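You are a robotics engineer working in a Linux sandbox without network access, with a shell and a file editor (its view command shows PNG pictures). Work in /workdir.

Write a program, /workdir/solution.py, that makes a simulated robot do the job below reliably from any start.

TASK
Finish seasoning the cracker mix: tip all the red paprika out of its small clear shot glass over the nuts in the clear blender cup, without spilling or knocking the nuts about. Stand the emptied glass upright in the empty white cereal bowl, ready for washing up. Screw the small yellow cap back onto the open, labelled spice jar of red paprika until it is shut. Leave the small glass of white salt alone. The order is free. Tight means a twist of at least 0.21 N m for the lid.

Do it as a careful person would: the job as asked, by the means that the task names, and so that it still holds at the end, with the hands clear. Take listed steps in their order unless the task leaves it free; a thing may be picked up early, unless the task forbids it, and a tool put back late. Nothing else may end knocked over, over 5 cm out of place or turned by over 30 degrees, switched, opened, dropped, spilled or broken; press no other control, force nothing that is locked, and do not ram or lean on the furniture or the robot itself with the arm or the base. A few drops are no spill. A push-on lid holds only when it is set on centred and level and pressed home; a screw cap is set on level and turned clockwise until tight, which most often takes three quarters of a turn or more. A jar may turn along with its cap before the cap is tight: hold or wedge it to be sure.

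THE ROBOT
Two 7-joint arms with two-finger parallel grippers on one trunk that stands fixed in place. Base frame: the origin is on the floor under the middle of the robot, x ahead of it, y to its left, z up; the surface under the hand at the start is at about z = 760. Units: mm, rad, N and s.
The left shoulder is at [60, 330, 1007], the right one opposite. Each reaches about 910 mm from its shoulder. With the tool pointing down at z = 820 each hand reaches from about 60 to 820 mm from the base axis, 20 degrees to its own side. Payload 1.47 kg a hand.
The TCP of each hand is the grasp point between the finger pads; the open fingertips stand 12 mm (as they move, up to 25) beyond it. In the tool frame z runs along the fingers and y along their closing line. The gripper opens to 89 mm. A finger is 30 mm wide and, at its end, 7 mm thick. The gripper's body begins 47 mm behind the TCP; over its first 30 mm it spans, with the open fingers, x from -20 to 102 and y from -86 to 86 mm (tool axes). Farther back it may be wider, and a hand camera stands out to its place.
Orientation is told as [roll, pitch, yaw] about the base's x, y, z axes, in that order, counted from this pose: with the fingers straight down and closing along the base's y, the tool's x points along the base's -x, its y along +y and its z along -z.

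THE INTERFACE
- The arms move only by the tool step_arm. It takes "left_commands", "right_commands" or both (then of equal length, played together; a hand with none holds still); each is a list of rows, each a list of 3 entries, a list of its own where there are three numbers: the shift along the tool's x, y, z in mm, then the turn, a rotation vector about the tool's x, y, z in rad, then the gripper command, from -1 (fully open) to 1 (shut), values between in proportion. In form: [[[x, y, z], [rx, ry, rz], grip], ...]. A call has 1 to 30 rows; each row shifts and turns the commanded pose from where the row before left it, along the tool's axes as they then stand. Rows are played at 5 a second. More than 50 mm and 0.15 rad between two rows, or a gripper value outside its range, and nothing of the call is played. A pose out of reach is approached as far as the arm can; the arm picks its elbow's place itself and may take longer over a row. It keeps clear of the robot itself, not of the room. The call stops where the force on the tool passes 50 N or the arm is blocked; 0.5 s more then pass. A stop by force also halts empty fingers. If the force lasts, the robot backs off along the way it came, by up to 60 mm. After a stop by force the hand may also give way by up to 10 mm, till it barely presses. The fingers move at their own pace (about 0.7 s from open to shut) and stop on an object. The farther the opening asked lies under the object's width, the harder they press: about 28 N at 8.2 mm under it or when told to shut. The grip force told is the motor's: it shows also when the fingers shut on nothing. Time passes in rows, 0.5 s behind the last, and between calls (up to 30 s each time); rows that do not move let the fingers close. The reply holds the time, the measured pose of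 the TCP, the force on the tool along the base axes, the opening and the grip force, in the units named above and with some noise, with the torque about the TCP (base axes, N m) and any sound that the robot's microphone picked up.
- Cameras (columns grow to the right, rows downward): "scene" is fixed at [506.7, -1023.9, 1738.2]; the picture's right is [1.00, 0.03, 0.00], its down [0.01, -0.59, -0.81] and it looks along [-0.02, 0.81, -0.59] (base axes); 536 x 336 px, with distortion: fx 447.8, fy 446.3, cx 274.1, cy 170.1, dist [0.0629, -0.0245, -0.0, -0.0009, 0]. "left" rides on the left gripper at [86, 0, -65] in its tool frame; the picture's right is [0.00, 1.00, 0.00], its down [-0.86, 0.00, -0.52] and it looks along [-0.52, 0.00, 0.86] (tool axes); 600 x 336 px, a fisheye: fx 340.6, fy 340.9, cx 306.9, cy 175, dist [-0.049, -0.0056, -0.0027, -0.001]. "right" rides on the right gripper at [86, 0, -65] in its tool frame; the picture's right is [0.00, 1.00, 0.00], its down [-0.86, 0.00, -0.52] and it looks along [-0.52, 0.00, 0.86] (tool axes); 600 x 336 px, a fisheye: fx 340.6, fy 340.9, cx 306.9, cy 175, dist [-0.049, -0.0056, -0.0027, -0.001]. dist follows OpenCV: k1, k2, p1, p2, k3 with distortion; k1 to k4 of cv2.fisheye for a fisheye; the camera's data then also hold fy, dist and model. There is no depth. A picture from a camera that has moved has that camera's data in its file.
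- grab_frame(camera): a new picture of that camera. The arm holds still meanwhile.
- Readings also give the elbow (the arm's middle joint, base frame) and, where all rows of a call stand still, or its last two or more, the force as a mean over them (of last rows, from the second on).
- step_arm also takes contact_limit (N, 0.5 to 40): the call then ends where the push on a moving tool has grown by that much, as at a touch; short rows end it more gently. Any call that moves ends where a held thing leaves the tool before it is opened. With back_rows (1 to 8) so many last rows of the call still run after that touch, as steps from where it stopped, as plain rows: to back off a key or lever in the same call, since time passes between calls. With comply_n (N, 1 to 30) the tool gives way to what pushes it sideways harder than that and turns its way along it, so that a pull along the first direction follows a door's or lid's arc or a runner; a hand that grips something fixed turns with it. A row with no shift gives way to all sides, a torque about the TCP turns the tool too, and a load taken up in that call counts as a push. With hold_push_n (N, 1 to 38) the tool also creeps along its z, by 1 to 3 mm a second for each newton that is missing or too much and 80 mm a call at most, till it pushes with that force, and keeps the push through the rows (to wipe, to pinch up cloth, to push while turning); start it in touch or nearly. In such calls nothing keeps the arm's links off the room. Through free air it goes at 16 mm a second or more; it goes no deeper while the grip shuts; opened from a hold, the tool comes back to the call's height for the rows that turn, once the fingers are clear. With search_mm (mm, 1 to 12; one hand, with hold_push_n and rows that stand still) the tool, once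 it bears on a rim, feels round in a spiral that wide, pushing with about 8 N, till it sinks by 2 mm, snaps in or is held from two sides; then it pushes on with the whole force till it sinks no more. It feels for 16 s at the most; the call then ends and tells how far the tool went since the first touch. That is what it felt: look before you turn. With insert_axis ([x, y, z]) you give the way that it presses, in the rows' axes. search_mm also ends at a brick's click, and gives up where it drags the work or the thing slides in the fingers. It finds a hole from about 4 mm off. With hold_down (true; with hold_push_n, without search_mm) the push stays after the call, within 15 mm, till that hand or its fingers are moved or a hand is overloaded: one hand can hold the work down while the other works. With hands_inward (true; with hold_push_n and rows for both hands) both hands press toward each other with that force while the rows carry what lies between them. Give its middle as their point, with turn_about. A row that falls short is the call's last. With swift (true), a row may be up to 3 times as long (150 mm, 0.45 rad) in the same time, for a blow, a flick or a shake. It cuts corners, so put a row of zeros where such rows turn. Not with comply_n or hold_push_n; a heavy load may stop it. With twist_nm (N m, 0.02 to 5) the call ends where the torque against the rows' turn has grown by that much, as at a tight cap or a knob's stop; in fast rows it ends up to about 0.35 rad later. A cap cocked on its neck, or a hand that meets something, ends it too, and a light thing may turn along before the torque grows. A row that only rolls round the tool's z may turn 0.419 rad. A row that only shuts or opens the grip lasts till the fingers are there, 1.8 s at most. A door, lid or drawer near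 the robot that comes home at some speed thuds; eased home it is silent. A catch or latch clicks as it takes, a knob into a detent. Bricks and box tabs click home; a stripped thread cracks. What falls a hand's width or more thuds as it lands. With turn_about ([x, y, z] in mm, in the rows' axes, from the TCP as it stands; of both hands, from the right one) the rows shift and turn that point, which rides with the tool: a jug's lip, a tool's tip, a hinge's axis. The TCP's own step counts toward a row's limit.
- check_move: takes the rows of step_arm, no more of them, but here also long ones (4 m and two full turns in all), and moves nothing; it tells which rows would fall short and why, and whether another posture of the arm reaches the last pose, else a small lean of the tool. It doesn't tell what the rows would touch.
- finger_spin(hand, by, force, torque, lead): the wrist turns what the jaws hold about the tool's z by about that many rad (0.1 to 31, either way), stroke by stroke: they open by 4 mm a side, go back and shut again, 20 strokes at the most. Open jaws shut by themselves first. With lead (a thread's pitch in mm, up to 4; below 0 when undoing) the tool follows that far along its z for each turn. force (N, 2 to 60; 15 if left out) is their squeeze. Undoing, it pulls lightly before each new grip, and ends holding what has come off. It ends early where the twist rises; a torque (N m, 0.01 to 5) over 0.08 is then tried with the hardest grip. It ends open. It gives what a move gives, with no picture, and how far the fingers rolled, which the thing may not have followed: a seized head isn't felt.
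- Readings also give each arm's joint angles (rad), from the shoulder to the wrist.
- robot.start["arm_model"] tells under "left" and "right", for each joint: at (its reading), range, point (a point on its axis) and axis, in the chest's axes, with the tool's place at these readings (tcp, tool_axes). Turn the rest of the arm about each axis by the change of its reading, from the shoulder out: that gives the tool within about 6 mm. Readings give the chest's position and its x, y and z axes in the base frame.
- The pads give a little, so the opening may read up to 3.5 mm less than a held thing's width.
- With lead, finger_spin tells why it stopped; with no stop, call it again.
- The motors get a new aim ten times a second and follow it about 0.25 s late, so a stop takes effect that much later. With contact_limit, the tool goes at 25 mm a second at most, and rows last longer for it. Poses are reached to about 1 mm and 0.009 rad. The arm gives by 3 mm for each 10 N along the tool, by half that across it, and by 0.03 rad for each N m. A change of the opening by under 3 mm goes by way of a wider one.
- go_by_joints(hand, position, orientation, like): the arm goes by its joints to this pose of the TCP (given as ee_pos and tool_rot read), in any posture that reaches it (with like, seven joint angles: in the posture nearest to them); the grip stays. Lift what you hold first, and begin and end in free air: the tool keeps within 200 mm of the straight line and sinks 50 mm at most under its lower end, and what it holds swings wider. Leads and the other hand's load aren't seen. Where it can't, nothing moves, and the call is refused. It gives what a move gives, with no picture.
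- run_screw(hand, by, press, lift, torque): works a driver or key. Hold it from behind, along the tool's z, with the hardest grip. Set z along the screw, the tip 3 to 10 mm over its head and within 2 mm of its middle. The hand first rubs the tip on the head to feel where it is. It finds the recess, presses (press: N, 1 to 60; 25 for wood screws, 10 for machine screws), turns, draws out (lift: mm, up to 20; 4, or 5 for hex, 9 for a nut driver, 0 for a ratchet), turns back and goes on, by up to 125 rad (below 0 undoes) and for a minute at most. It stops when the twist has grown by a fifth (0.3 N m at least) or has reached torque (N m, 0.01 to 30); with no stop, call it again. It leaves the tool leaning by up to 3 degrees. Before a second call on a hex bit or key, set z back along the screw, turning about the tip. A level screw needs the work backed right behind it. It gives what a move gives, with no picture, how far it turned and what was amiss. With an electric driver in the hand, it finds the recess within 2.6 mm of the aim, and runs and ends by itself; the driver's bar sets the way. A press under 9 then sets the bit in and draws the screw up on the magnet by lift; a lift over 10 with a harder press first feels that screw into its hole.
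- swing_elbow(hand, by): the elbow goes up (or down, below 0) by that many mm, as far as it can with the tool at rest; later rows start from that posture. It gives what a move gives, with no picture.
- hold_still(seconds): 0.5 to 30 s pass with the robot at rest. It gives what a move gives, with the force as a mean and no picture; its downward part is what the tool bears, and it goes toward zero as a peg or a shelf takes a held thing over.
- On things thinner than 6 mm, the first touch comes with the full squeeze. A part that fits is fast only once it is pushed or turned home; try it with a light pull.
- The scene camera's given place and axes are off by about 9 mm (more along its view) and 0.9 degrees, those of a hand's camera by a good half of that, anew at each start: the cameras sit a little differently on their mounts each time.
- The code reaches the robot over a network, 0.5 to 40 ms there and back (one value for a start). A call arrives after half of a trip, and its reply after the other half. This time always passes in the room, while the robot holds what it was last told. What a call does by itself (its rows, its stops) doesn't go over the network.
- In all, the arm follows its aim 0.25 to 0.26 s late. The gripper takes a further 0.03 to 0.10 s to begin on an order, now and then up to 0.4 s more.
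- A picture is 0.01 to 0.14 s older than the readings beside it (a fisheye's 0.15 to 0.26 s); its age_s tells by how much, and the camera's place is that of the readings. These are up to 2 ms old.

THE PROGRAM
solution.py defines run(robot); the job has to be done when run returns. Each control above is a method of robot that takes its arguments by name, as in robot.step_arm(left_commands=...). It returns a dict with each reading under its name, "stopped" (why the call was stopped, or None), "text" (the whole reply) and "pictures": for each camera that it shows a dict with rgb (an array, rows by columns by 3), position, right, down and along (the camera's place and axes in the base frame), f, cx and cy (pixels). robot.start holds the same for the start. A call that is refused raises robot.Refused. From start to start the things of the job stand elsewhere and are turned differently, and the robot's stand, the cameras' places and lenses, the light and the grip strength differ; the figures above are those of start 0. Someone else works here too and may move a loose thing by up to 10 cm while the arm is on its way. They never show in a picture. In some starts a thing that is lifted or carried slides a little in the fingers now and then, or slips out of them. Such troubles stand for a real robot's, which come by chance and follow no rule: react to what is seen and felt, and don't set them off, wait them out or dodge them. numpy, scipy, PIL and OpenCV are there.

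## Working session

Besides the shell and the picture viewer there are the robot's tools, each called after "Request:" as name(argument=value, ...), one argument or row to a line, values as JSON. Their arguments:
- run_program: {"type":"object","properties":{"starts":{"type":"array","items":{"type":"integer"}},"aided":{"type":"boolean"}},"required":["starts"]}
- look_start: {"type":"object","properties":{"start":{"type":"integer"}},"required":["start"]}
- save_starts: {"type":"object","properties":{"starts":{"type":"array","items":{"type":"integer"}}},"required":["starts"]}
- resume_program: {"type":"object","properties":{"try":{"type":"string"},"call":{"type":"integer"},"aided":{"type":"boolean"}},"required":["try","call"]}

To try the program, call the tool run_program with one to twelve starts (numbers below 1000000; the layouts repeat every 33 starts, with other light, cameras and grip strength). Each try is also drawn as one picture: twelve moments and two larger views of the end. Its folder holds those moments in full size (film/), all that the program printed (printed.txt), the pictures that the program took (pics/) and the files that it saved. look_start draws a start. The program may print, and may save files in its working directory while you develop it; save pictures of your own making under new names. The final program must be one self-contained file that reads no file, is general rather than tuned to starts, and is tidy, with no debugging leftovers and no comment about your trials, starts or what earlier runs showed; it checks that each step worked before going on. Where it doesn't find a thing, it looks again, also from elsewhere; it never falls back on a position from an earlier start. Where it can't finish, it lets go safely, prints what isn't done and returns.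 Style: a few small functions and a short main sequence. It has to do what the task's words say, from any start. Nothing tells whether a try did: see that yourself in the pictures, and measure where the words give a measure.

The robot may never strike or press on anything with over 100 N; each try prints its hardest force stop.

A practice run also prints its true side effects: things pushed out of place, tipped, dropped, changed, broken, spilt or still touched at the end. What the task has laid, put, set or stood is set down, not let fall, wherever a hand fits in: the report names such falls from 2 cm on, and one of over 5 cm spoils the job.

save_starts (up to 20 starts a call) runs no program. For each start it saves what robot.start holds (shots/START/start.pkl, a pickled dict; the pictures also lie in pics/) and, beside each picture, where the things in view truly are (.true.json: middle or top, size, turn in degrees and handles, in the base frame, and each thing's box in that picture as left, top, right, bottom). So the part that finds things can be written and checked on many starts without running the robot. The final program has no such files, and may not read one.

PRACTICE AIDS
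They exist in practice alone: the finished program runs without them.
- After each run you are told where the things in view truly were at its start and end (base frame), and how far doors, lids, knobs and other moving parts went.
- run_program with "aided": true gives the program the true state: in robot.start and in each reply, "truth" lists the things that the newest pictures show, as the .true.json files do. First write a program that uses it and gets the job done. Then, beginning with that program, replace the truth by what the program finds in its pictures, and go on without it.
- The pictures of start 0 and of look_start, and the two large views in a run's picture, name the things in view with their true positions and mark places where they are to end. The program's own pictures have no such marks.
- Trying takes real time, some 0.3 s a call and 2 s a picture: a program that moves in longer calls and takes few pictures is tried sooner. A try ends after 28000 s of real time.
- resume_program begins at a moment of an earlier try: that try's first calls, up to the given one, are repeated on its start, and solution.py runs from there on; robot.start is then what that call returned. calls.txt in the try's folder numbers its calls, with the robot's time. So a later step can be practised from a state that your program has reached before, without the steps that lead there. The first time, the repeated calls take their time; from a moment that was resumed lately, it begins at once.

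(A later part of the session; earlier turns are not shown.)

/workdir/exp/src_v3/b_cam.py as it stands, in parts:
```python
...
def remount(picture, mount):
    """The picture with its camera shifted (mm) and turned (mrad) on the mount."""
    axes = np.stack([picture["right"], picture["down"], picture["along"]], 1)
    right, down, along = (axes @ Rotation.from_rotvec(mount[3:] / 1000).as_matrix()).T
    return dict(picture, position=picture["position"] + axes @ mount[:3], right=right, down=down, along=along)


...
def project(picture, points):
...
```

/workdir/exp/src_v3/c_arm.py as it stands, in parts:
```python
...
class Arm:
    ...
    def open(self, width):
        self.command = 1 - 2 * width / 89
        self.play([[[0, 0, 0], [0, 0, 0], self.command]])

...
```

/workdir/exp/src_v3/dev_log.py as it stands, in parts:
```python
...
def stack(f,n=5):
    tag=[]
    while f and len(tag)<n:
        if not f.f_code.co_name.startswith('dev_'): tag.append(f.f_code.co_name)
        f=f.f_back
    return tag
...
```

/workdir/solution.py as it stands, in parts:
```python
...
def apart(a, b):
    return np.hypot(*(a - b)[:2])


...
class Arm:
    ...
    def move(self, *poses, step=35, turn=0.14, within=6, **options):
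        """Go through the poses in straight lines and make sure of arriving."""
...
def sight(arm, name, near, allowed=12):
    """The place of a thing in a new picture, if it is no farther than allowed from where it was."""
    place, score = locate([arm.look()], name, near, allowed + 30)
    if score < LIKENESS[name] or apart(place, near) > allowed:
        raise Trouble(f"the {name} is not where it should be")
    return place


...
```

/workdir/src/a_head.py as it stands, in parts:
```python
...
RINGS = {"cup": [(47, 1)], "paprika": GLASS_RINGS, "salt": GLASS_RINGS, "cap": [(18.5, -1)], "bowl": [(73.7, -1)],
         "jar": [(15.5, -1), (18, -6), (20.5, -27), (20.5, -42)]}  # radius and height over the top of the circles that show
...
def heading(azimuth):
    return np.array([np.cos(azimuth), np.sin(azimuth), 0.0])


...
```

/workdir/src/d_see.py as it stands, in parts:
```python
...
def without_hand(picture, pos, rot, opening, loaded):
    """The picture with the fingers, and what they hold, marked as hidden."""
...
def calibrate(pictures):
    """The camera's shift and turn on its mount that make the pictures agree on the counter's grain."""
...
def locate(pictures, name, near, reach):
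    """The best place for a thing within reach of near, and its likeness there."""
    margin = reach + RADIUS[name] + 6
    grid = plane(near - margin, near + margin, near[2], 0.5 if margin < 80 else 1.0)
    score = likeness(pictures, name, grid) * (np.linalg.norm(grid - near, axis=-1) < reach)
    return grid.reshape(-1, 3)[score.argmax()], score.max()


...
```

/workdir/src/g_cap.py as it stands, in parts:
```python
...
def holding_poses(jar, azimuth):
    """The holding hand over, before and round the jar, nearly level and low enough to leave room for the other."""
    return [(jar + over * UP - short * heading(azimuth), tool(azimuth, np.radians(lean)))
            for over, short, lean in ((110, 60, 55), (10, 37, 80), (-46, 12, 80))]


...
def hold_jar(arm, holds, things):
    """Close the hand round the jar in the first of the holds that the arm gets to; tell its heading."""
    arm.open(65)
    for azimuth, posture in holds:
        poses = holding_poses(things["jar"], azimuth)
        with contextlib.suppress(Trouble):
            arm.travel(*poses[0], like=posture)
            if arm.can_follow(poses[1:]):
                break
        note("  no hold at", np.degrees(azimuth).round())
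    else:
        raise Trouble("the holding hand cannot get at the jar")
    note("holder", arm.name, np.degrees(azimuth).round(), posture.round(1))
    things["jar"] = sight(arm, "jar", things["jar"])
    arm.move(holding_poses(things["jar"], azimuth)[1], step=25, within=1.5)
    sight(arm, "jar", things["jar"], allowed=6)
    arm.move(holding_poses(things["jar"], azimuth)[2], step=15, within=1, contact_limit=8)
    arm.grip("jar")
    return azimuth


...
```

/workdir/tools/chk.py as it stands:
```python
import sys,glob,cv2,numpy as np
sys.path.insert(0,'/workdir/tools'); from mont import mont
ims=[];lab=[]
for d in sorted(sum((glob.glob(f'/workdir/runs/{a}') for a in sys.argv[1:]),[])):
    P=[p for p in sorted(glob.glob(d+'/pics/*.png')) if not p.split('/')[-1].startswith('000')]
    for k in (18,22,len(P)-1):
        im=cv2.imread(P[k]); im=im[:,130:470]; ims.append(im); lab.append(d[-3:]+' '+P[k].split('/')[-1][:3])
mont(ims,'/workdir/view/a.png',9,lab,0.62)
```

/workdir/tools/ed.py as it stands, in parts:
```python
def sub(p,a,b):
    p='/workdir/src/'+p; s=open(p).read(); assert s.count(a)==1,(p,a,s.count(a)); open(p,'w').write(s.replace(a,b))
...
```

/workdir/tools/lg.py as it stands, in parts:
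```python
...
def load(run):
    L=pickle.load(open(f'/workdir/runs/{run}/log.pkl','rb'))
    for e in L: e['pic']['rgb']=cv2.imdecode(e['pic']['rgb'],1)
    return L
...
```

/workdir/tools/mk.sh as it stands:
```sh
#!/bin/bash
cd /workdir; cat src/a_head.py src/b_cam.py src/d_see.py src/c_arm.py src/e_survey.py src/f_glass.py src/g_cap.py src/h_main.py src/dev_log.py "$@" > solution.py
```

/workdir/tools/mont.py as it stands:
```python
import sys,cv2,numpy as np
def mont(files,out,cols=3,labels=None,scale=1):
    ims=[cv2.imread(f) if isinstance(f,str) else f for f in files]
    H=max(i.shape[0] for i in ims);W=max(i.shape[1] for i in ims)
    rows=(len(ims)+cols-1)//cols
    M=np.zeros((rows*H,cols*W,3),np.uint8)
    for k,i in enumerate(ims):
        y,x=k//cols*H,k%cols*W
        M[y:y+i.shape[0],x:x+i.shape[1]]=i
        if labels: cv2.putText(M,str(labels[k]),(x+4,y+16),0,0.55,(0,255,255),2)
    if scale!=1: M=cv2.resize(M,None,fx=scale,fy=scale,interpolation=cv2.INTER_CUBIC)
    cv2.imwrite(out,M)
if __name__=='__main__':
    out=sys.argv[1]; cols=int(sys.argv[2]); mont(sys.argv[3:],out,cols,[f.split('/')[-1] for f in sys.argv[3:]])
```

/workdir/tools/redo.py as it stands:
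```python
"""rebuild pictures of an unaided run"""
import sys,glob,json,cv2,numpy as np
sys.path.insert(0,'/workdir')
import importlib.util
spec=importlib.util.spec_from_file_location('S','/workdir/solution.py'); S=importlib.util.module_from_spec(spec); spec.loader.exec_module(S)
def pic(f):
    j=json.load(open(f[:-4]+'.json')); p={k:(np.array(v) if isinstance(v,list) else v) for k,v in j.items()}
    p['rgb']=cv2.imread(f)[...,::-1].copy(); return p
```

```bash
cd /workdir; cat >> tools/redo.py <<'E'
def full(f,width,loaded):
    p=pic(f); A=np.stack([p['right'],p['down'],p['along']],1)
    T=np.array([[0,1,0],[-.857,0,-.515],[-.515,0,.857]]).T
    rot=A@np.linalg.inv(T); pos=p['position']-rot@[86,0,-65]
    return p,pos,rot
def prep(f,width=89,loaded=False,mount=None):
    p,pos,rot=full(f,width,loaded)
    if mount is not None: p=S.remount(p,mount)
    return S.without_hand(p,pos,rot,width,loaded),pos,rot
def files(run): return [p for p in sorted(glob.glob(f'/workdir/runs/{run}/pics/*.png')) if not p.split('/')[-1].startswith('000')]
def mounts(run):
    P=files(run); return {h:S.calibrate([prep(f)[0] for f in fs]) for h,fs in (('left',P[:6]),('right',P[6:12]))}
E
python3 - <<'E'
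import sys; sys.path.insert(0,'tools')
from redo import *
np.set_printoptions(suppress=True,precision=1)
run='038_start244'; M=mounts(run); print(M)
d=f'runs/{run}/pics/'
ims=[]
for n,w,l in (('199_right',65,False),('203_right',65,False),('209_left',39,True),('290_right',65,False),('293_right',65,False),('300_left',39,True)):
    p,pos,rot=prep(d+n+'.png',w,l,M[n[4:]])
    near=np.array([362,190,860.])
    pl,sc=S.locate([p],'jar',near,35); pl2,sc2=S.locate([p],'jar',near,4)
    print(n,pos,pl,round(sc,3),pl2,round(sc2,3))
    im=cv2.resize(p['rgb'][...,::-1],None,fx=4,fy=4,interpolation=cv2.INTER_CUBIC)
    for c,col in((pl,(0,0,255)),(pl2,(0,255,0))):
        for r,h in S.RINGS['jar']:
            for t in np.arange(0,6.28,0.15):
                q=S.project(p,c+h*S.UP+r*S.heading(t)); cv2.circle(im,tuple(((q+.5)*4).astype(int)),1,col,-1)
    q=((S.project(p,near-20*S.UP)+.5)*4).astype(int); ims.append(im[max(0,q[1]-250):q[1]+250,q[0]-250:q[0]+250])
from mont import mont; mont(ims,'view/a.png',3)
E
```

```text
{'left': array([ 0.7,  4.5,  9.5, -4. , 14.1,  4.2]), 'right': array([ 1.7, -4.9, 10.2, -3.1, -3.3,  4.6])}
199_right [302.9 179.9 969. ] [355.5 189.5 860. ] 0.312 [358.5 189.5 860. ] 0.304
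203_right [319.8 183.9 870.4] [360.5 189.5 860. ] 0.249 [360.5 189.5 860. ] 0.249
209_left [357.1 189.8 988.7] [363.5 190.  860. ] 0.268 [363.5 190.  860. ] 0.268
290_right [384.5 134.6 969.1] [363. 189. 860.] 0.314 [363. 189. 860.] 0.314
293_right [375.9 154.  869.1] [363.  189.5 860. ] 0.286 [363.  189.5 860. ] 0.286
300_left [363.  189.1 988.8] [364.5 190.  860. ] 0.259 [364.5 190.  860. ] 0.259
```

View /workdir/view/a.png

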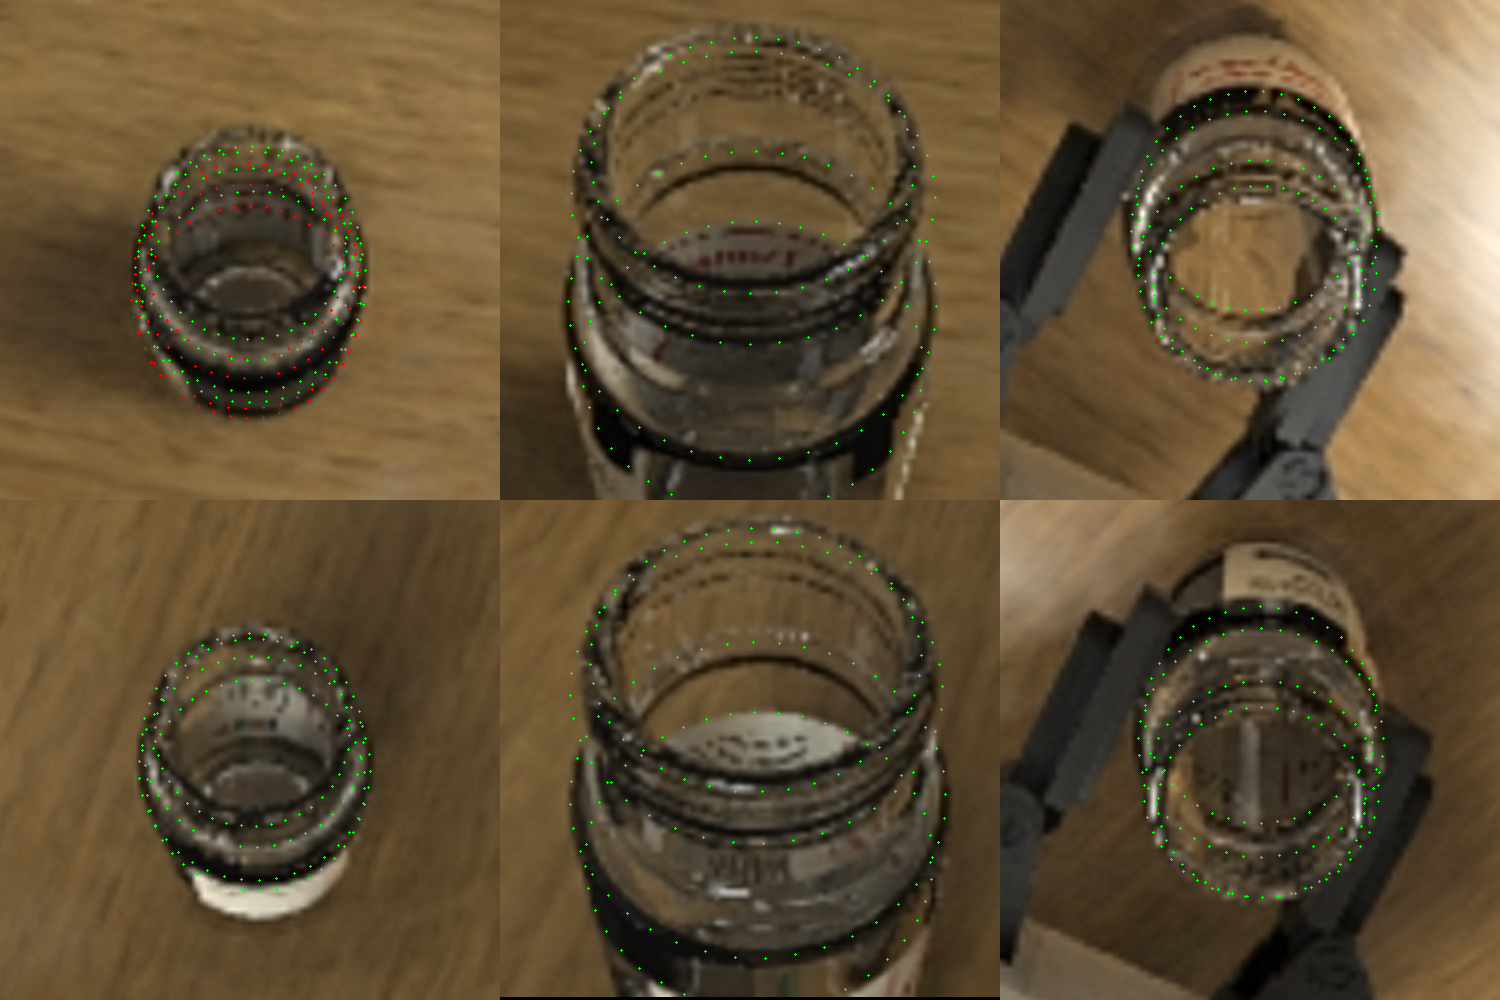

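```bash
cd /workdir; python3 - <<'E'
import glob,pickle,numpy as np
np.set_printoptions(suppress=True,precision=2)
R=[]
for f in sorted(glob.glob('runs/02[2-9]_*/log.pkl')+glob.glob('runs/03*/log.pkl')):
    L=pickle.load(open(f,'rb'))
    J=[e for e in L if e.get('name')=='jar']
    for i in range(len(J)-2):
        a,b,c=J[i:i+3]
        if a['tag'][1]=='hold_jar' and b['tag'][1]=='hold_jar' and c['tag'][1]=='seat_cap' and 'jar' in a['truth']:
            t=np.array(a['truth']['jar']['centre'][:2]); t2=np.array(c['truth']['jar']['centre'][:2])
            s,p1,p2,p3=a['near'][:2],a['place'][:2],b['place'][:2],c['place'][:2]
            med=np.median([s,p1,p2],0)
            R.append([s-t,p1-t,p2-t,med-t,p3-t2,(p1+p3)/2-t2,(med+p3)/2-t2,np.median([s,p1,p2,p3],0)-t2,p2-p1,p3-p1,p3-med])
R=np.linalg.norm(np.array(R),axis=2); print(len(R))
for n,c in zip('survey first second median capper now new med4 p2-p1 p3-p1 p3-med'.split(),R.T): print(f'{n:8s}',np.percentile(c,[50,90,97,100]),np.sqrt((c**2).mean()).round(2))
E
```

```text
48
survey   [1.41 2.06 2.51 2.69] 1.42
first    [0.71 1.5  1.55 2.24] 1.01
second   [2.06 3.09 3.61 3.64] 2.4
median   [1.12 1.8  2.24 2.69] 1.26
capper   [1.   1.86 2.32 2.69] 1.22
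now      [0.71 1.12 1.48 1.8 ] 0.79
new      [0.79 1.47 1.78 2.14] 0.97
med4     [0.95 1.53 2.04 2.3 ] 1.07
p2-p1    [1.8  2.51 2.69 2.83] 1.92
p3-p1    [1.12 2.07 2.55 3.54] 1.45
p3-med   [1.12 2.51 2.69 3.64] 1.58
```

```bash
cd /workdir; python3 - <<'E'
import sys; sys.path.insert(0,'tools')
from ed import *
sub('g_cap.py','''    things["jar"] = sight(arm, "jar", things["jar"])
    arm.move(holding_poses(things["jar"], azimuth)[1], step=25, within=1.5)
    sight(arm, "jar", things["jar"], allowed=6)
''','''    from_above = sight(arm, "jar", things["jar"])
    arm.move(holding_poses(from_above, azimuth)[1], step=25, within=1.5)
    from_near = sight(arm, "jar", from_above, allowed=9)
    things["jar"] = from_above if apart(from_above, from_near) < 4 else from_near
''')
E
python3 tools/fin.py; python3 tools/mock.py 3; cp solution.py exp/final_v4.py; diff exp/final_v3.py solution.py; python3 tools/chk.py '038_*'
```

```text
Done
797,799c797,800
<     things["jar"] = sight(arm, "jar", things["jar"])
<     arm.move(holding_poses(things["jar"], azimuth)[1], step=25, within=1.5)
<     sight(arm, "jar", things["jar"], allowed=6)
---
>     from_above = sight(arm, "jar", things["jar"])
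>     arm.move(holding_poses(from_above, azimuth)[1], step=25, within=1.5)
>     from_near = sight(arm, "jar", from_above, allowed=9)
>     things["jar"] = from_above if apart(from_above, from_near) < 4 else from_near
```

View /workdir/view/a.png

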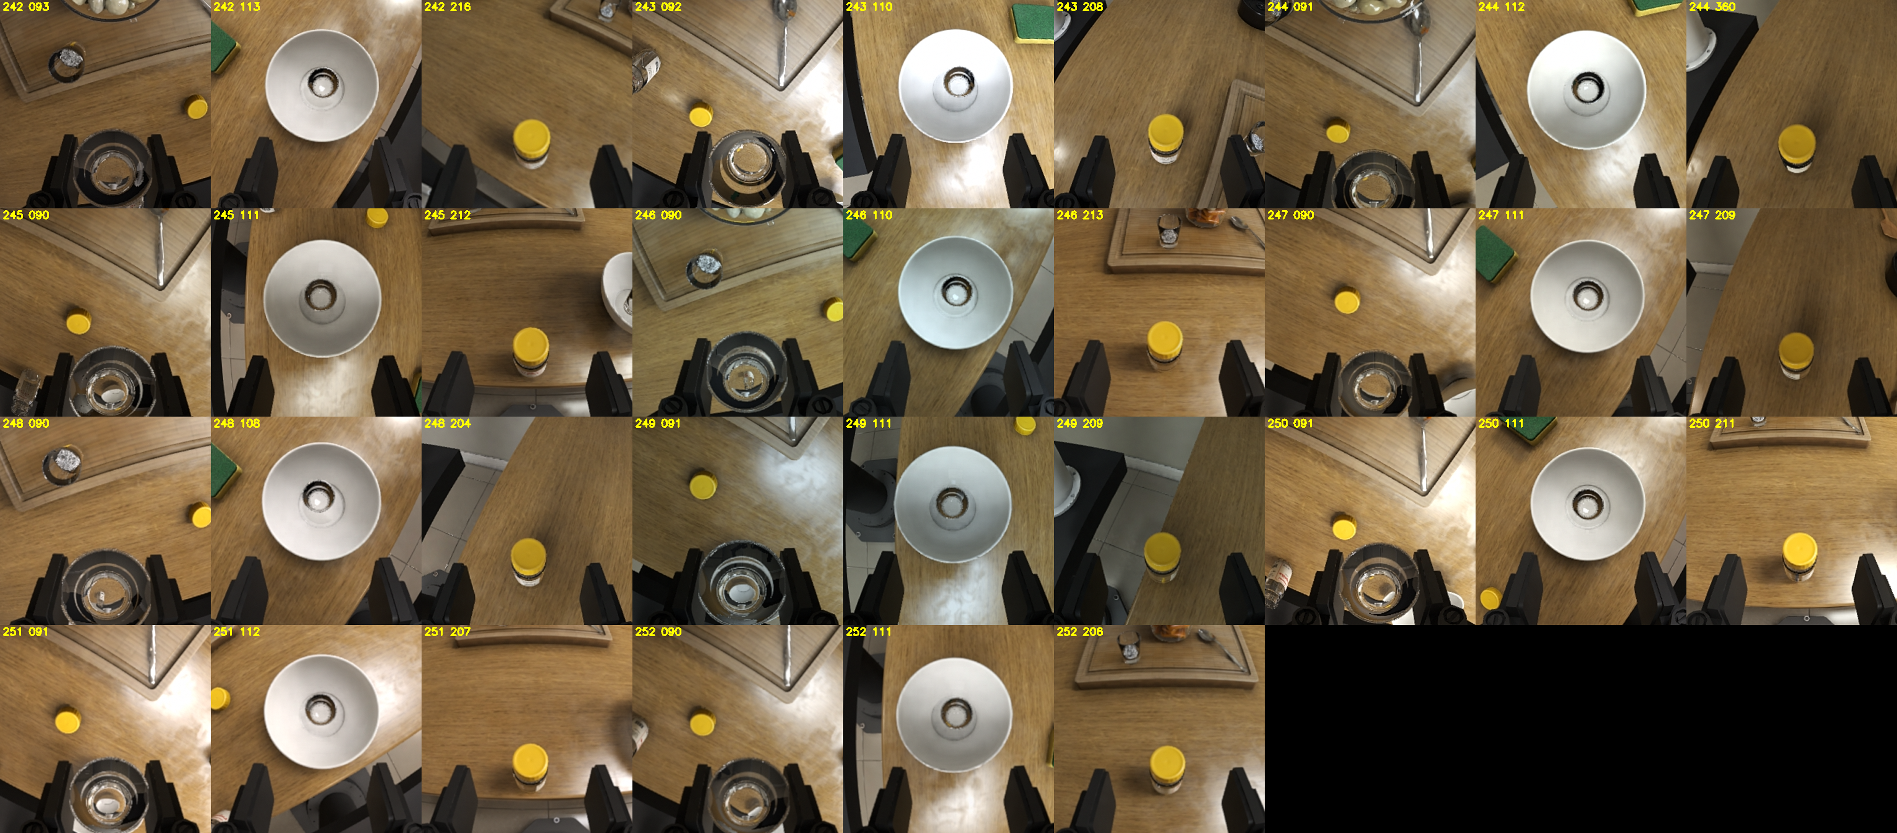

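Request:
run_program(
  starts=[253,254,255,256,257,258,259,260,261,262,263],
)

```text
start 253: the program ran to its end; ended at 416 s after 275 calls; force stops 0; side effects: none; picture: runs/039_start253/film.png
truly, at the start (base frame, mm): paprika glass middle [792.0, -41.0, 816.0], turned 144.0 degrees; blender cup middle [698.0, 101.0, 838.0], turned -90.0 degrees; bowl top [397.0, -123.0, 768.0], turned 177.0 degrees; spice jar middle [321.0, 356.0, 810.0], turned 63.0 degrees
truly, at the end (base frame, mm): paprika glass middle [403.0, -117.0, 796.0], turned -144.0 degrees; blender cup middle [698.0, 101.0, 838.0], turned -90.0 degrees; bowl top [397.0, -123.0, 768.0], turned 177.0 degrees; spice jar middle [320.0, 356.0, 810.0], turned 63.0 degrees; lid middle [320.0, 356.0, 855.0], turned -101.0 degrees; blender beater middle [610.0, 520.0, 788.0], turned to -0.0 degrees (shut 0.0, open 360.0); black blender lid middle [610.0, 520.0, 783.0], turned -70.0 degrees
truly, parts that move: blender beater turns from 0 (shut) to 360 (open) degrees: -0 at the start, -0 to -0 on the way, -0 at the end; dehydrator heat dial turns from 0 (shut) to 300 (open) degrees: 0 at the start, 0 to 0 on the way, 0 at the end; blender switch turns from 0 (shut) to 60 (open) degrees: 0 at the start, 0 to 0 on the way, 0 at the end; pulse button slides from 0 (shut) to 3 (open) mm: -0 at the start, -0 to -0 on the way, -0 at the end
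Trouble: the left arm was stopped: stopped in row 13 (left hand): the held thing left the tool; the commanded pose is now the measured one
Done

start 254: the program ran to its end; ended at 276 s after 182 calls; force stops 0; side effects: none; picture: runs/039_start254/film.png
truly, at the start (base frame, mm): paprika glass middle [778.0, 193.0, 816.0], turned 155.0 degrees; blender cup middle [748.0, 101.0, 838.0], turned -90.0 degrees; bowl top [437.0, -299.0, 768.0], turned -164.0 degrees; spice jar middle [379.0, 285.0, 810.0], turned 177.0 degrees; cereal bowl middle [437.0, -299.0, 794.0], turned -164.0 degrees; lid middle [520.0, 20.0, 769.0], turned -90.0 degrees
truly, at the end (base frame, mm): paprika glass middle [437.0, -298.0, 796.0], turned 178.0 degrees; blender cup middle [748.0, 101.0, 838.0], turned -90.0 degrees; bowl top [437.0, -299.0, 768.0], turned -164.0 degrees; spice jar middle [380.0, 283.0, 810.0], turned 178.0 degrees; lid middle [380.0, 283.0, 855.0], turned -179.0 degrees; cereal bowl middle [437.0, -299.0, 794.0], turned -164.0 degrees; blender beater middle [660.0, 520.0, 788.0], turned to -0.0 degrees (shut 0.0, open 360.0)
truly, parts that move: blender beater turns from 0 (shut) to 360 (open) degrees: -0 at the start, -0 to -0 on the way, -0 at the end; blender switch turns from 0 (shut) to 60 (open) degrees: 0 at the start, 0 to 0 on the way, 0 at the end; pulse button slides from 0 (shut) to 3 (open) mm: -0 at the start, -0 to -0 on the way, -0 at the end
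Done

start 255: the program ran to its end; ended at 276 s after 182 calls; force stops 0; side effects: none; picture: runs/039_start255/film.png
truly, at the start (base frame, mm): paprika glass middle [738.0, 150.0, 816.0], turned -109.0 degrees; blender cup middle [698.0, 51.0, 838.0], turned -90.0 degrees; bowl top [406.0, -167.0, 768.0], turned -68.0 degrees; spice jar middle [410.0, 52.0, 810.0], turned 134.0 degrees; cereal bowl middle [406.0, -167.0, 794.0], turned -68.0 degrees; salt glass middle [619.0, 126.0, 816.0], turned -90.0 degrees; macadamia nut middle [668.0, 53.0, 867.0], turned 6.0 degrees; macadamia nut middle [674.0, 69.0, 865.0], turned 160.0 degrees
truly, at the end (base frame, mm): paprika glass middle [407.0, -165.0, 796.0], turned -87.0 degrees; blender cup middle [698.0, 51.0, 838.0], turned -90.0 degrees; bowl top [406.0, -167.0, 768.0], turned -68.0 degrees; spice jar middle [410.0, 52.0, 810.0], turned 134.0 degrees; blender beater middle [610.0, 470.0, 788.0], turned to -0.0 degrees (shut 0.0, open 360.0); black blender lid middle [610.0, 470.0, 783.0], turned -70.0 degrees; wooden spatula middle [570.0, 740.0, 766.0], turned -82.0 degrees; sponge middle [575.0, -335.0, 776.0]
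truly, parts that move: blender beater turns from 0 (shut) to 360 (open) degrees: -0 at the start, -0 to -0 on the way, -0 at the end
Done

start 256: the program ran to its end; ended at 269 s after 179 calls; force stops 0; side effects: none; picture: runs/039_start256/film.png
truly, at the start (base frame, mm): paprika glass middle [793.0, 88.0, 788.0], turned 82.0 degrees; blender cup middle [648.0, 101.0, 838.0], turned -90.0 degrees; bowl top [278.0, -286.0, 768.0], turned -3.0 degrees; spice jar middle [238.0, 59.0, 810.0], turned -24.0 degrees; salt glass middle [569.0, 176.0, 816.0], turned -90.0 degrees
truly, at the end (base frame, mm): paprika glass middle [277.0, -285.0, 796.0], turned 79.0 degrees; blender cup middle [648.0, 101.0, 838.0], turned -90.0 degrees; bowl top [278.0, -286.0, 768.0], turned -3.0 degrees; spice jar middle [238.0, 59.0, 810.0], turned -24.0 degrees; blender beater middle [560.0, 520.0, 788.0], turned to -0.0 degrees (shut 0.0, open 360.0); black blender lid middle [560.0, 520.0, 783.0], turned -70.0 degrees; cereal bowl middle [278.0, -286.0, 794.0], turned -3.0 degrees; wooden spatula middle [520.0, 790.0, 766.0], turned -82.0 degrees; sponge middle [525.0, -285.0, 776.0]
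truly, parts that move: blender beater turns from 0 (shut) to 360 (open) degrees: -0 at the start, -0 to -0 on the way, -0 at the end; dehydrator heat dial turns from 0 (shut) to 300 (open) degrees: 0 at the start, 0 to 0 on the way, 0 at the end
Done

start 257: the program ran to its end; ended at 446 s after 291 calls; force stops 0; side effects: none; picture: runs/039_start257/film.png
truly, at the start (base frame, mm): paprika glass middle [785.0, 204.0, 816.0], turned -126.0 degrees; blender cup middle [748.0, 101.0, 838.0], turned -90.0 degrees; bowl top [455.0, -174.0, 768.0], turned 129.0 degrees; spice jar middle [334.0, 43.0, 810.0], turned -141.0 degrees; cereal bowl middle [455.0, -174.0, 794.0], turned 129.0 degrees
truly, at the end (base frame, mm): paprika glass middle [459.0, -172.0, 796.0], turned -82.0 degrees; blender cup middle [748.0, 101.0, 838.0], turned -90.0 degrees; bowl top [455.0, -174.0, 768.0], turned 129.0 degrees; spice jar middle [335.0, 41.0, 810.0], turned -141.0 degrees; blender beater middle [660.0, 520.0, 788.0], turned to -0.0 degrees (shut 0.0, open 360.0)
truly, parts that move: blender beater turns from 0 (shut) to 360 (open) degrees: -0 at the start, -0 to -0 on the way, -0 at the end
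Trouble: the left arm was stopped: stopped in row 7 (left hand): the held thing left the tool; the commanded pose is now the measured one
Done

start 258: the program ran to its end; ended at 269 s after 177 calls; force stops 0; side effects: none; picture: runs/039_start258/film.png
truly, at the start (base frame, mm): paprika glass middle [848.0, 17.0, 788.0], turned 20.0 degrees; blender cup middle [698.0, 101.0, 838.0], turned -90.0 degrees; bowl top [318.0, -139.0, 768.0], turned 15.0 degrees; spice jar middle [382.0, 221.0, 810.0], turned 4.0 degrees; cereal bowl middle [318.0, -139.0, 794.0], turned 15.0 degrees
truly, at the end (base frame, mm): paprika glass middle [320.0, -137.0, 796.0], turned -62.0 degrees; blender cup middle [698.0, 101.0, 838.0], turned -90.0 degrees; bowl top [318.0, -139.0, 768.0], turned 15.0 degrees; spice jar middle [383.0, 221.0, 810.0], turned 4.0 degrees; lid middle [383.0, 221.0, 855.0], turned -176.0 degrees; blender beater middle [610.0, 520.0, 788.0], turned to -0.0 degrees (shut 0.0, open 360.0); black blender lid middle [610.0, 520.0, 783.0], turned -70.0 degrees
truly, parts that move: blender beater turns from 0 (shut) to 360 (open) degrees: -0 at the start, -0 to -0 on the way, -0 at the end; dehydrator heat dial turns from 0 (shut) to 300 (open) degrees: 0 at the start, 0 to 0 on the way, 0 at the end; pulse button slides from 0 (shut) to 3 (open) mm: -0 at the start, -0 to -0 on the way, -0 at the end; blender switch turns from 0 (shut) to 60 (open) degrees: 0 at the start, 0 to 0 on the way, 0 at the end
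Done

start 259: the program ran to its end; ended at 390 s after 267 calls; force stops 0; side effects: none; picture: runs/039_start259/film.png
truly, at the start (base frame, mm): paprika glass middle [774.0, 241.0, 816.0], turned 81.0 degrees; blender cup middle [698.0, 101.0, 838.0], turned -90.0 degrees; bowl top [370.0, -344.0, 768.0], turned -137.0 degrees; spice jar middle [430.0, 126.0, 810.0], turned 144.0 degrees
truly, at the end (base frame, mm): paprika glass middle [371.0, -343.0, 796.0], turned 25.0 degrees; blender cup middle [698.0, 101.0, 838.0], turned -90.0 degrees; bowl top [370.0, -344.0, 768.0], turned -137.0 degrees; spice jar middle [429.0, 126.0, 810.0], turned 144.0 degrees; cereal bowl middle [370.0, -344.0, 794.0], turned -137.0 degrees; blender beater middle [610.0, 520.0, 788.0], turned to -0.0 degrees (shut 0.0, open 360.0); black blender lid middle [610.0, 520.0, 783.0], turned -70.0 degrees
truly, parts that move: blender beater turns from 0 (shut) to 360 (open) degrees: -0 at the start, -0 to -0 on the way, -0 at the end; dehydrator heat dial turns from 0 (shut) to 300 (open) degrees: 0 at the start, 0 to 0 on the way, 0 at the end
Trouble: the cap slipped out of the fingers
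Done

start 260: the program ran to its end; ended at 268 s after 173 calls; force stops 0; side effects: none; picture: runs/039_start260/film.png
truly, at the start (base frame, mm): paprika glass middle [768.0, -25.0, 816.0], turned -69.0 degrees; blender cup middle [698.0, 101.0, 838.0], turned -90.0 degrees; bowl top [355.0, -180.0, 768.0], turned -80.0 degrees; spice jar middle [342.0, 6.0, 810.0], turned -15.0 degrees; cereal bowl middle [355.0, -180.0, 794.0], turned -80.0 degrees
truly, at the end (base frame, mm): paprika glass middle [353.0, -183.0, 796.0], turned -148.0 degrees; blender cup middle [698.0, 101.0, 838.0], turned -90.0 degrees; bowl top [355.0, -180.0, 768.0], turned -80.0 degrees; spice jar middle [341.0, 3.0, 810.0], turned -16.0 degrees; blender beater middle [610.0, 520.0, 788.0], turned to -0.0 degrees (shut 0.0, open 360.0); black blender lid middle [610.0, 520.0, 783.0], turned -70.0 degrees
truly, parts that move: blender beater turns from 0 (shut) to 360 (open) degrees: -0 at the start, -0 to -0 on the way, -0 at the end; dehydrator heat dial turns from 0 (shut) to 300 (open) degrees: 0 at the start, 0 to 0 on the way, 0 at the end
Done

start 261: the program ran to its end; ended at 280 s after 185 calls; force stops 0; side effects: none; picture: runs/039_start261/film.png
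truly, at the start (base frame, mm): paprika glass middle [785.0, -30.0, 816.0], turned 4.0 degrees; blender cup middle [698.0, 101.0, 838.0], turned -90.0 degrees; bowl top [389.0, -258.0, 768.0], turned 150.0 degrees; spice jar middle [342.0, -54.0, 810.0], turned -19.0 degrees; cereal bowl middle [389.0, -258.0, 794.0], turned 150.0 degrees
truly, at the end (base frame, mm): paprika glass middle [385.0, -251.0, 796.0], turned -77.0 degrees; blender cup middle [698.0, 101.0, 838.0], turned -90.0 degrees; bowl top [389.0, -258.0, 768.0], turned 150.0 degrees; spice jar middle [341.0, -53.0, 810.0], turned -18.0 degrees; cereal bowl middle [389.0, -258.0, 794.0], turned 150.0 degrees; blender beater middle [610.0, 520.0, 788.0], turned to -0.0 degrees (shut 0.0, open 360.0); black blender lid middle [610.0, 520.0, 783.0], turned -70.0 degrees
truly, parts that move: blender beater turns from 0 (shut) to 360 (open) degrees: -0 at the start, -0 to -0 on the way, -0 at the end; dehydrator heat dial turns from 0 (shut) to 300 (open) degrees: 0 at the start, 0 to 0 on the way, 0 at the end; dehydrator door turns from 0 (shut) to 125 (open) degrees: 0 at the start, 0 to 0 on the way, 0 at the end
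Done

start 262: the program ran to its end; ended at 280 s after 185 calls; force stops 0; side effects: none; picture: runs/039_start262/film.png
truly, at the start (base frame, mm): paprika glass middle [790.0, 155.0, 816.0], turned 28.0 degrees; blender cup middle [698.0, 51.0, 838.0], turned -90.0 degrees; bowl top [390.0, -383.0, 768.0], turned -170.0 degrees; spice jar middle [399.0, 318.0, 810.0], turned 22.0 degrees
truly, at the end (base frame, mm): paprika glass middle [393.0, -385.0, 796.0], turned 18.0 degrees; blender cup middle [698.0, 51.0, 838.0], turned -90.0 degrees; bowl top [390.0, -383.0, 768.0], turned -170.0 degrees; spice jar middle [398.0, 319.0, 810.0], turned 22.0 degrees; lid middle [398.0, 319.0, 855.0], turned 177.0 degrees; cereal bowl middle [390.0, -383.0, 794.0], turned -170.0 degrees; blender beater middle [610.0, 470.0, 788.0], turned to -0.0 degrees (shut 0.0, open 360.0); black blender lid middle [610.0, 470.0, 783.0], turned -70.0 degrees; wooden spatula middle [570.0, 740.0, 766.0], turned -82.0 degrees; sponge middle [575.0, -335.0, 776.0]
truly, parts that move: blender beater turns from 0 (shut) to 360 (open) degrees: -0 at the start, -0 to -0 on the way, -0 at the end; dehydrator heat dial turns from 0 (shut) to 300 (open) degrees: 0 at the start, 0 to 0 on the way, 0 at the end; pulse button slides from 0 (shut) to 3 (open) mm: -0 at the start, -0 to -0 on the way, -0 at the end; blender switch turns from 0 (shut) to 60 (open) degrees: 0 at the start, 0 to 0 on the way, 0 at the end
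Done

start 263: the program ran to its end; ended at 267 s after 178 calls; force stops 0; side effects: none; picture: runs/039_start263/film.png
truly, at the start (base frame, mm): paprika glass middle [784.0, -50.0, 816.0], turned 117.0 degrees; blender cup middle [698.0, 51.0, 838.0], turned -90.0 degrees; bowl top [404.0, -410.0, 768.0], turned -108.0 degrees; spice jar middle [371.0, 81.0, 810.0], turned -128.0 degrees
truly, at the end (base frame, mm): paprika glass middle [404.0, -412.0, 796.0], turned 129.0 degrees; blender cup middle [698.0, 51.0, 838.0], turned -90.0 degrees; bowl top [404.0, -410.0, 768.0], turned -108.0 degrees; spice jar middle [371.0, 80.0, 810.0], turned -129.0 degrees; cereal bowl middle [404.0, -410.0, 794.0], turned -108.0 degrees; blender beater middle [610.0, 470.0, 788.0], turned to -0.0 degrees (shut 0.0, open 360.0); black blender lid middle [610.0, 470.0, 783.0], turned -70.0 degrees; wooden spatula middle [570.0, 740.0, 766.0], turned -82.0 degrees; sponge middle [575.0, -335.0, 776.0]
truly, parts that move: blender beater turns from 0 (shut) to 360 (open) degrees: -0 at the start, -0 to -0 on the way, -0 at the end; dehydrator heat dial turns from 0 (shut) to 300 (open) degrees: 0 at the start, 0 to 0 on the way, 0 at the end; dehydrator door turns from 0 (shut) to 125 (open) degrees: 0 at the start, 0 to 0 on the way, 0 at the end; pulse button slides from 0 (shut) to 3 (open) mm: -0 at the start, -0 to -0 on the way, -0 at the end
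Done
```

```bash
cd /workdir; python3 - <<'E'
import sys,glob,cv2,json
sys.path.insert(0,'tools'); from mont import mont
sel=[];lab=[]
for s in (253,257,259):
    P=[p for p in sorted(glob.glob(f'runs/039_start{s}/pics/*.png')) if not p.split('/')[-1].startswith('000')]
    print(s,len(P),[p.split('/')[-1][:-4] for p in P[23:]])
    q=P[25:28]+P[-17:-2]
    sel+=q; lab+=[f'{s} '+p.split('/')[-1] for p in q]
mont(sel,'view/a.png',6,lab,0.52)
E
```

```text
253 55 ['115_left', '118_left', '120_left', '126_left', '134_left', '137_left', '140_left', '144_left', '147_left', '151_left', '156_right', '159_right', '163_right', '166_right', '169_right', '173_right', '180_left', '183_left', '185_left', '193_left', '197_left', '210_right', '223_left', '227_left', '229_left', '236_left', '243_right', '246_right', '253_left', '256_left', '289_left', '308_right']
257 57 ['118_left', '121_left', '123_left', '129_left', '136_right', '139_right', '152_left', '155_left', '159_left', '162_left', '165_left', '170_left', '174_right', '177_right', '181_right', '184_right', '187_right', '191_right', '198_left', '201_left', '203_left', '209_left', '215_left', '227_right', '239_left', '243_left', '245_left', '251_left', '258_right', '261_right', '267_left', '270_left', '307_left', '328_right']
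259 53 ['117_left', '121_left', '123_left', '131_left', '138_right', '142_right', '152_left', '156_left', '166_left', '169_left', '172_left', '176_left', '179_left', '183_left', '188_right', '191_right', '194_right', '198_right', '201_right', '205_right', '211_left', '214_left', '216_left', '223_left', '229_right', '232_right', '241_left', '244_left', '281_left', '300_right']
```

View /workdir/view/a.png

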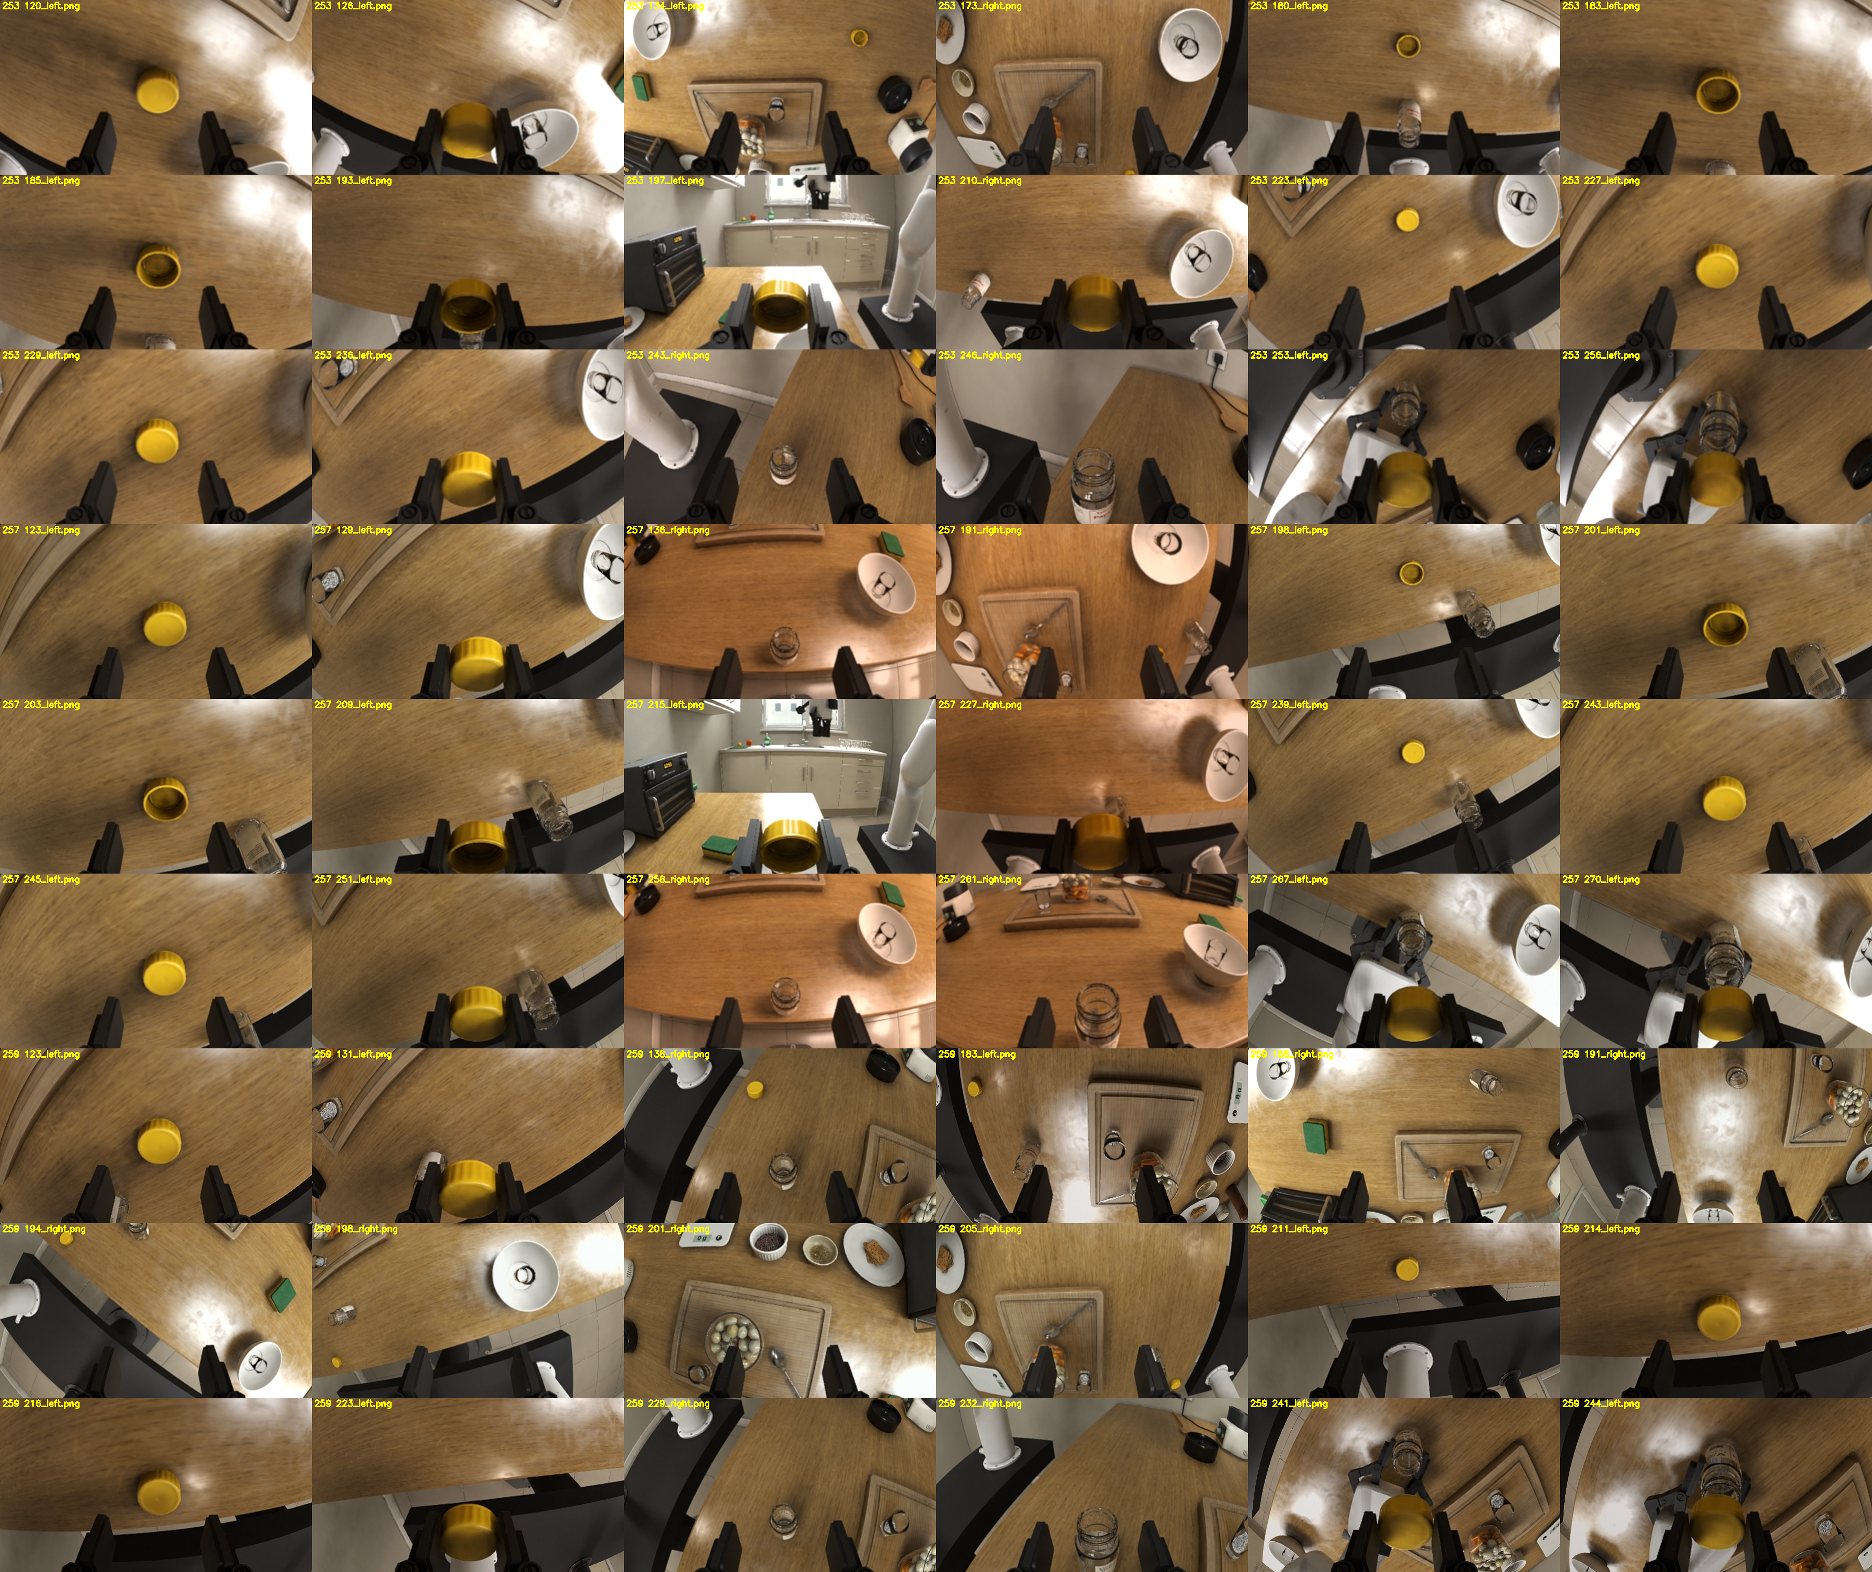

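```bash
cd /workdir; python3 tools/chk.py '039_*'
```

```text
(no output)
```

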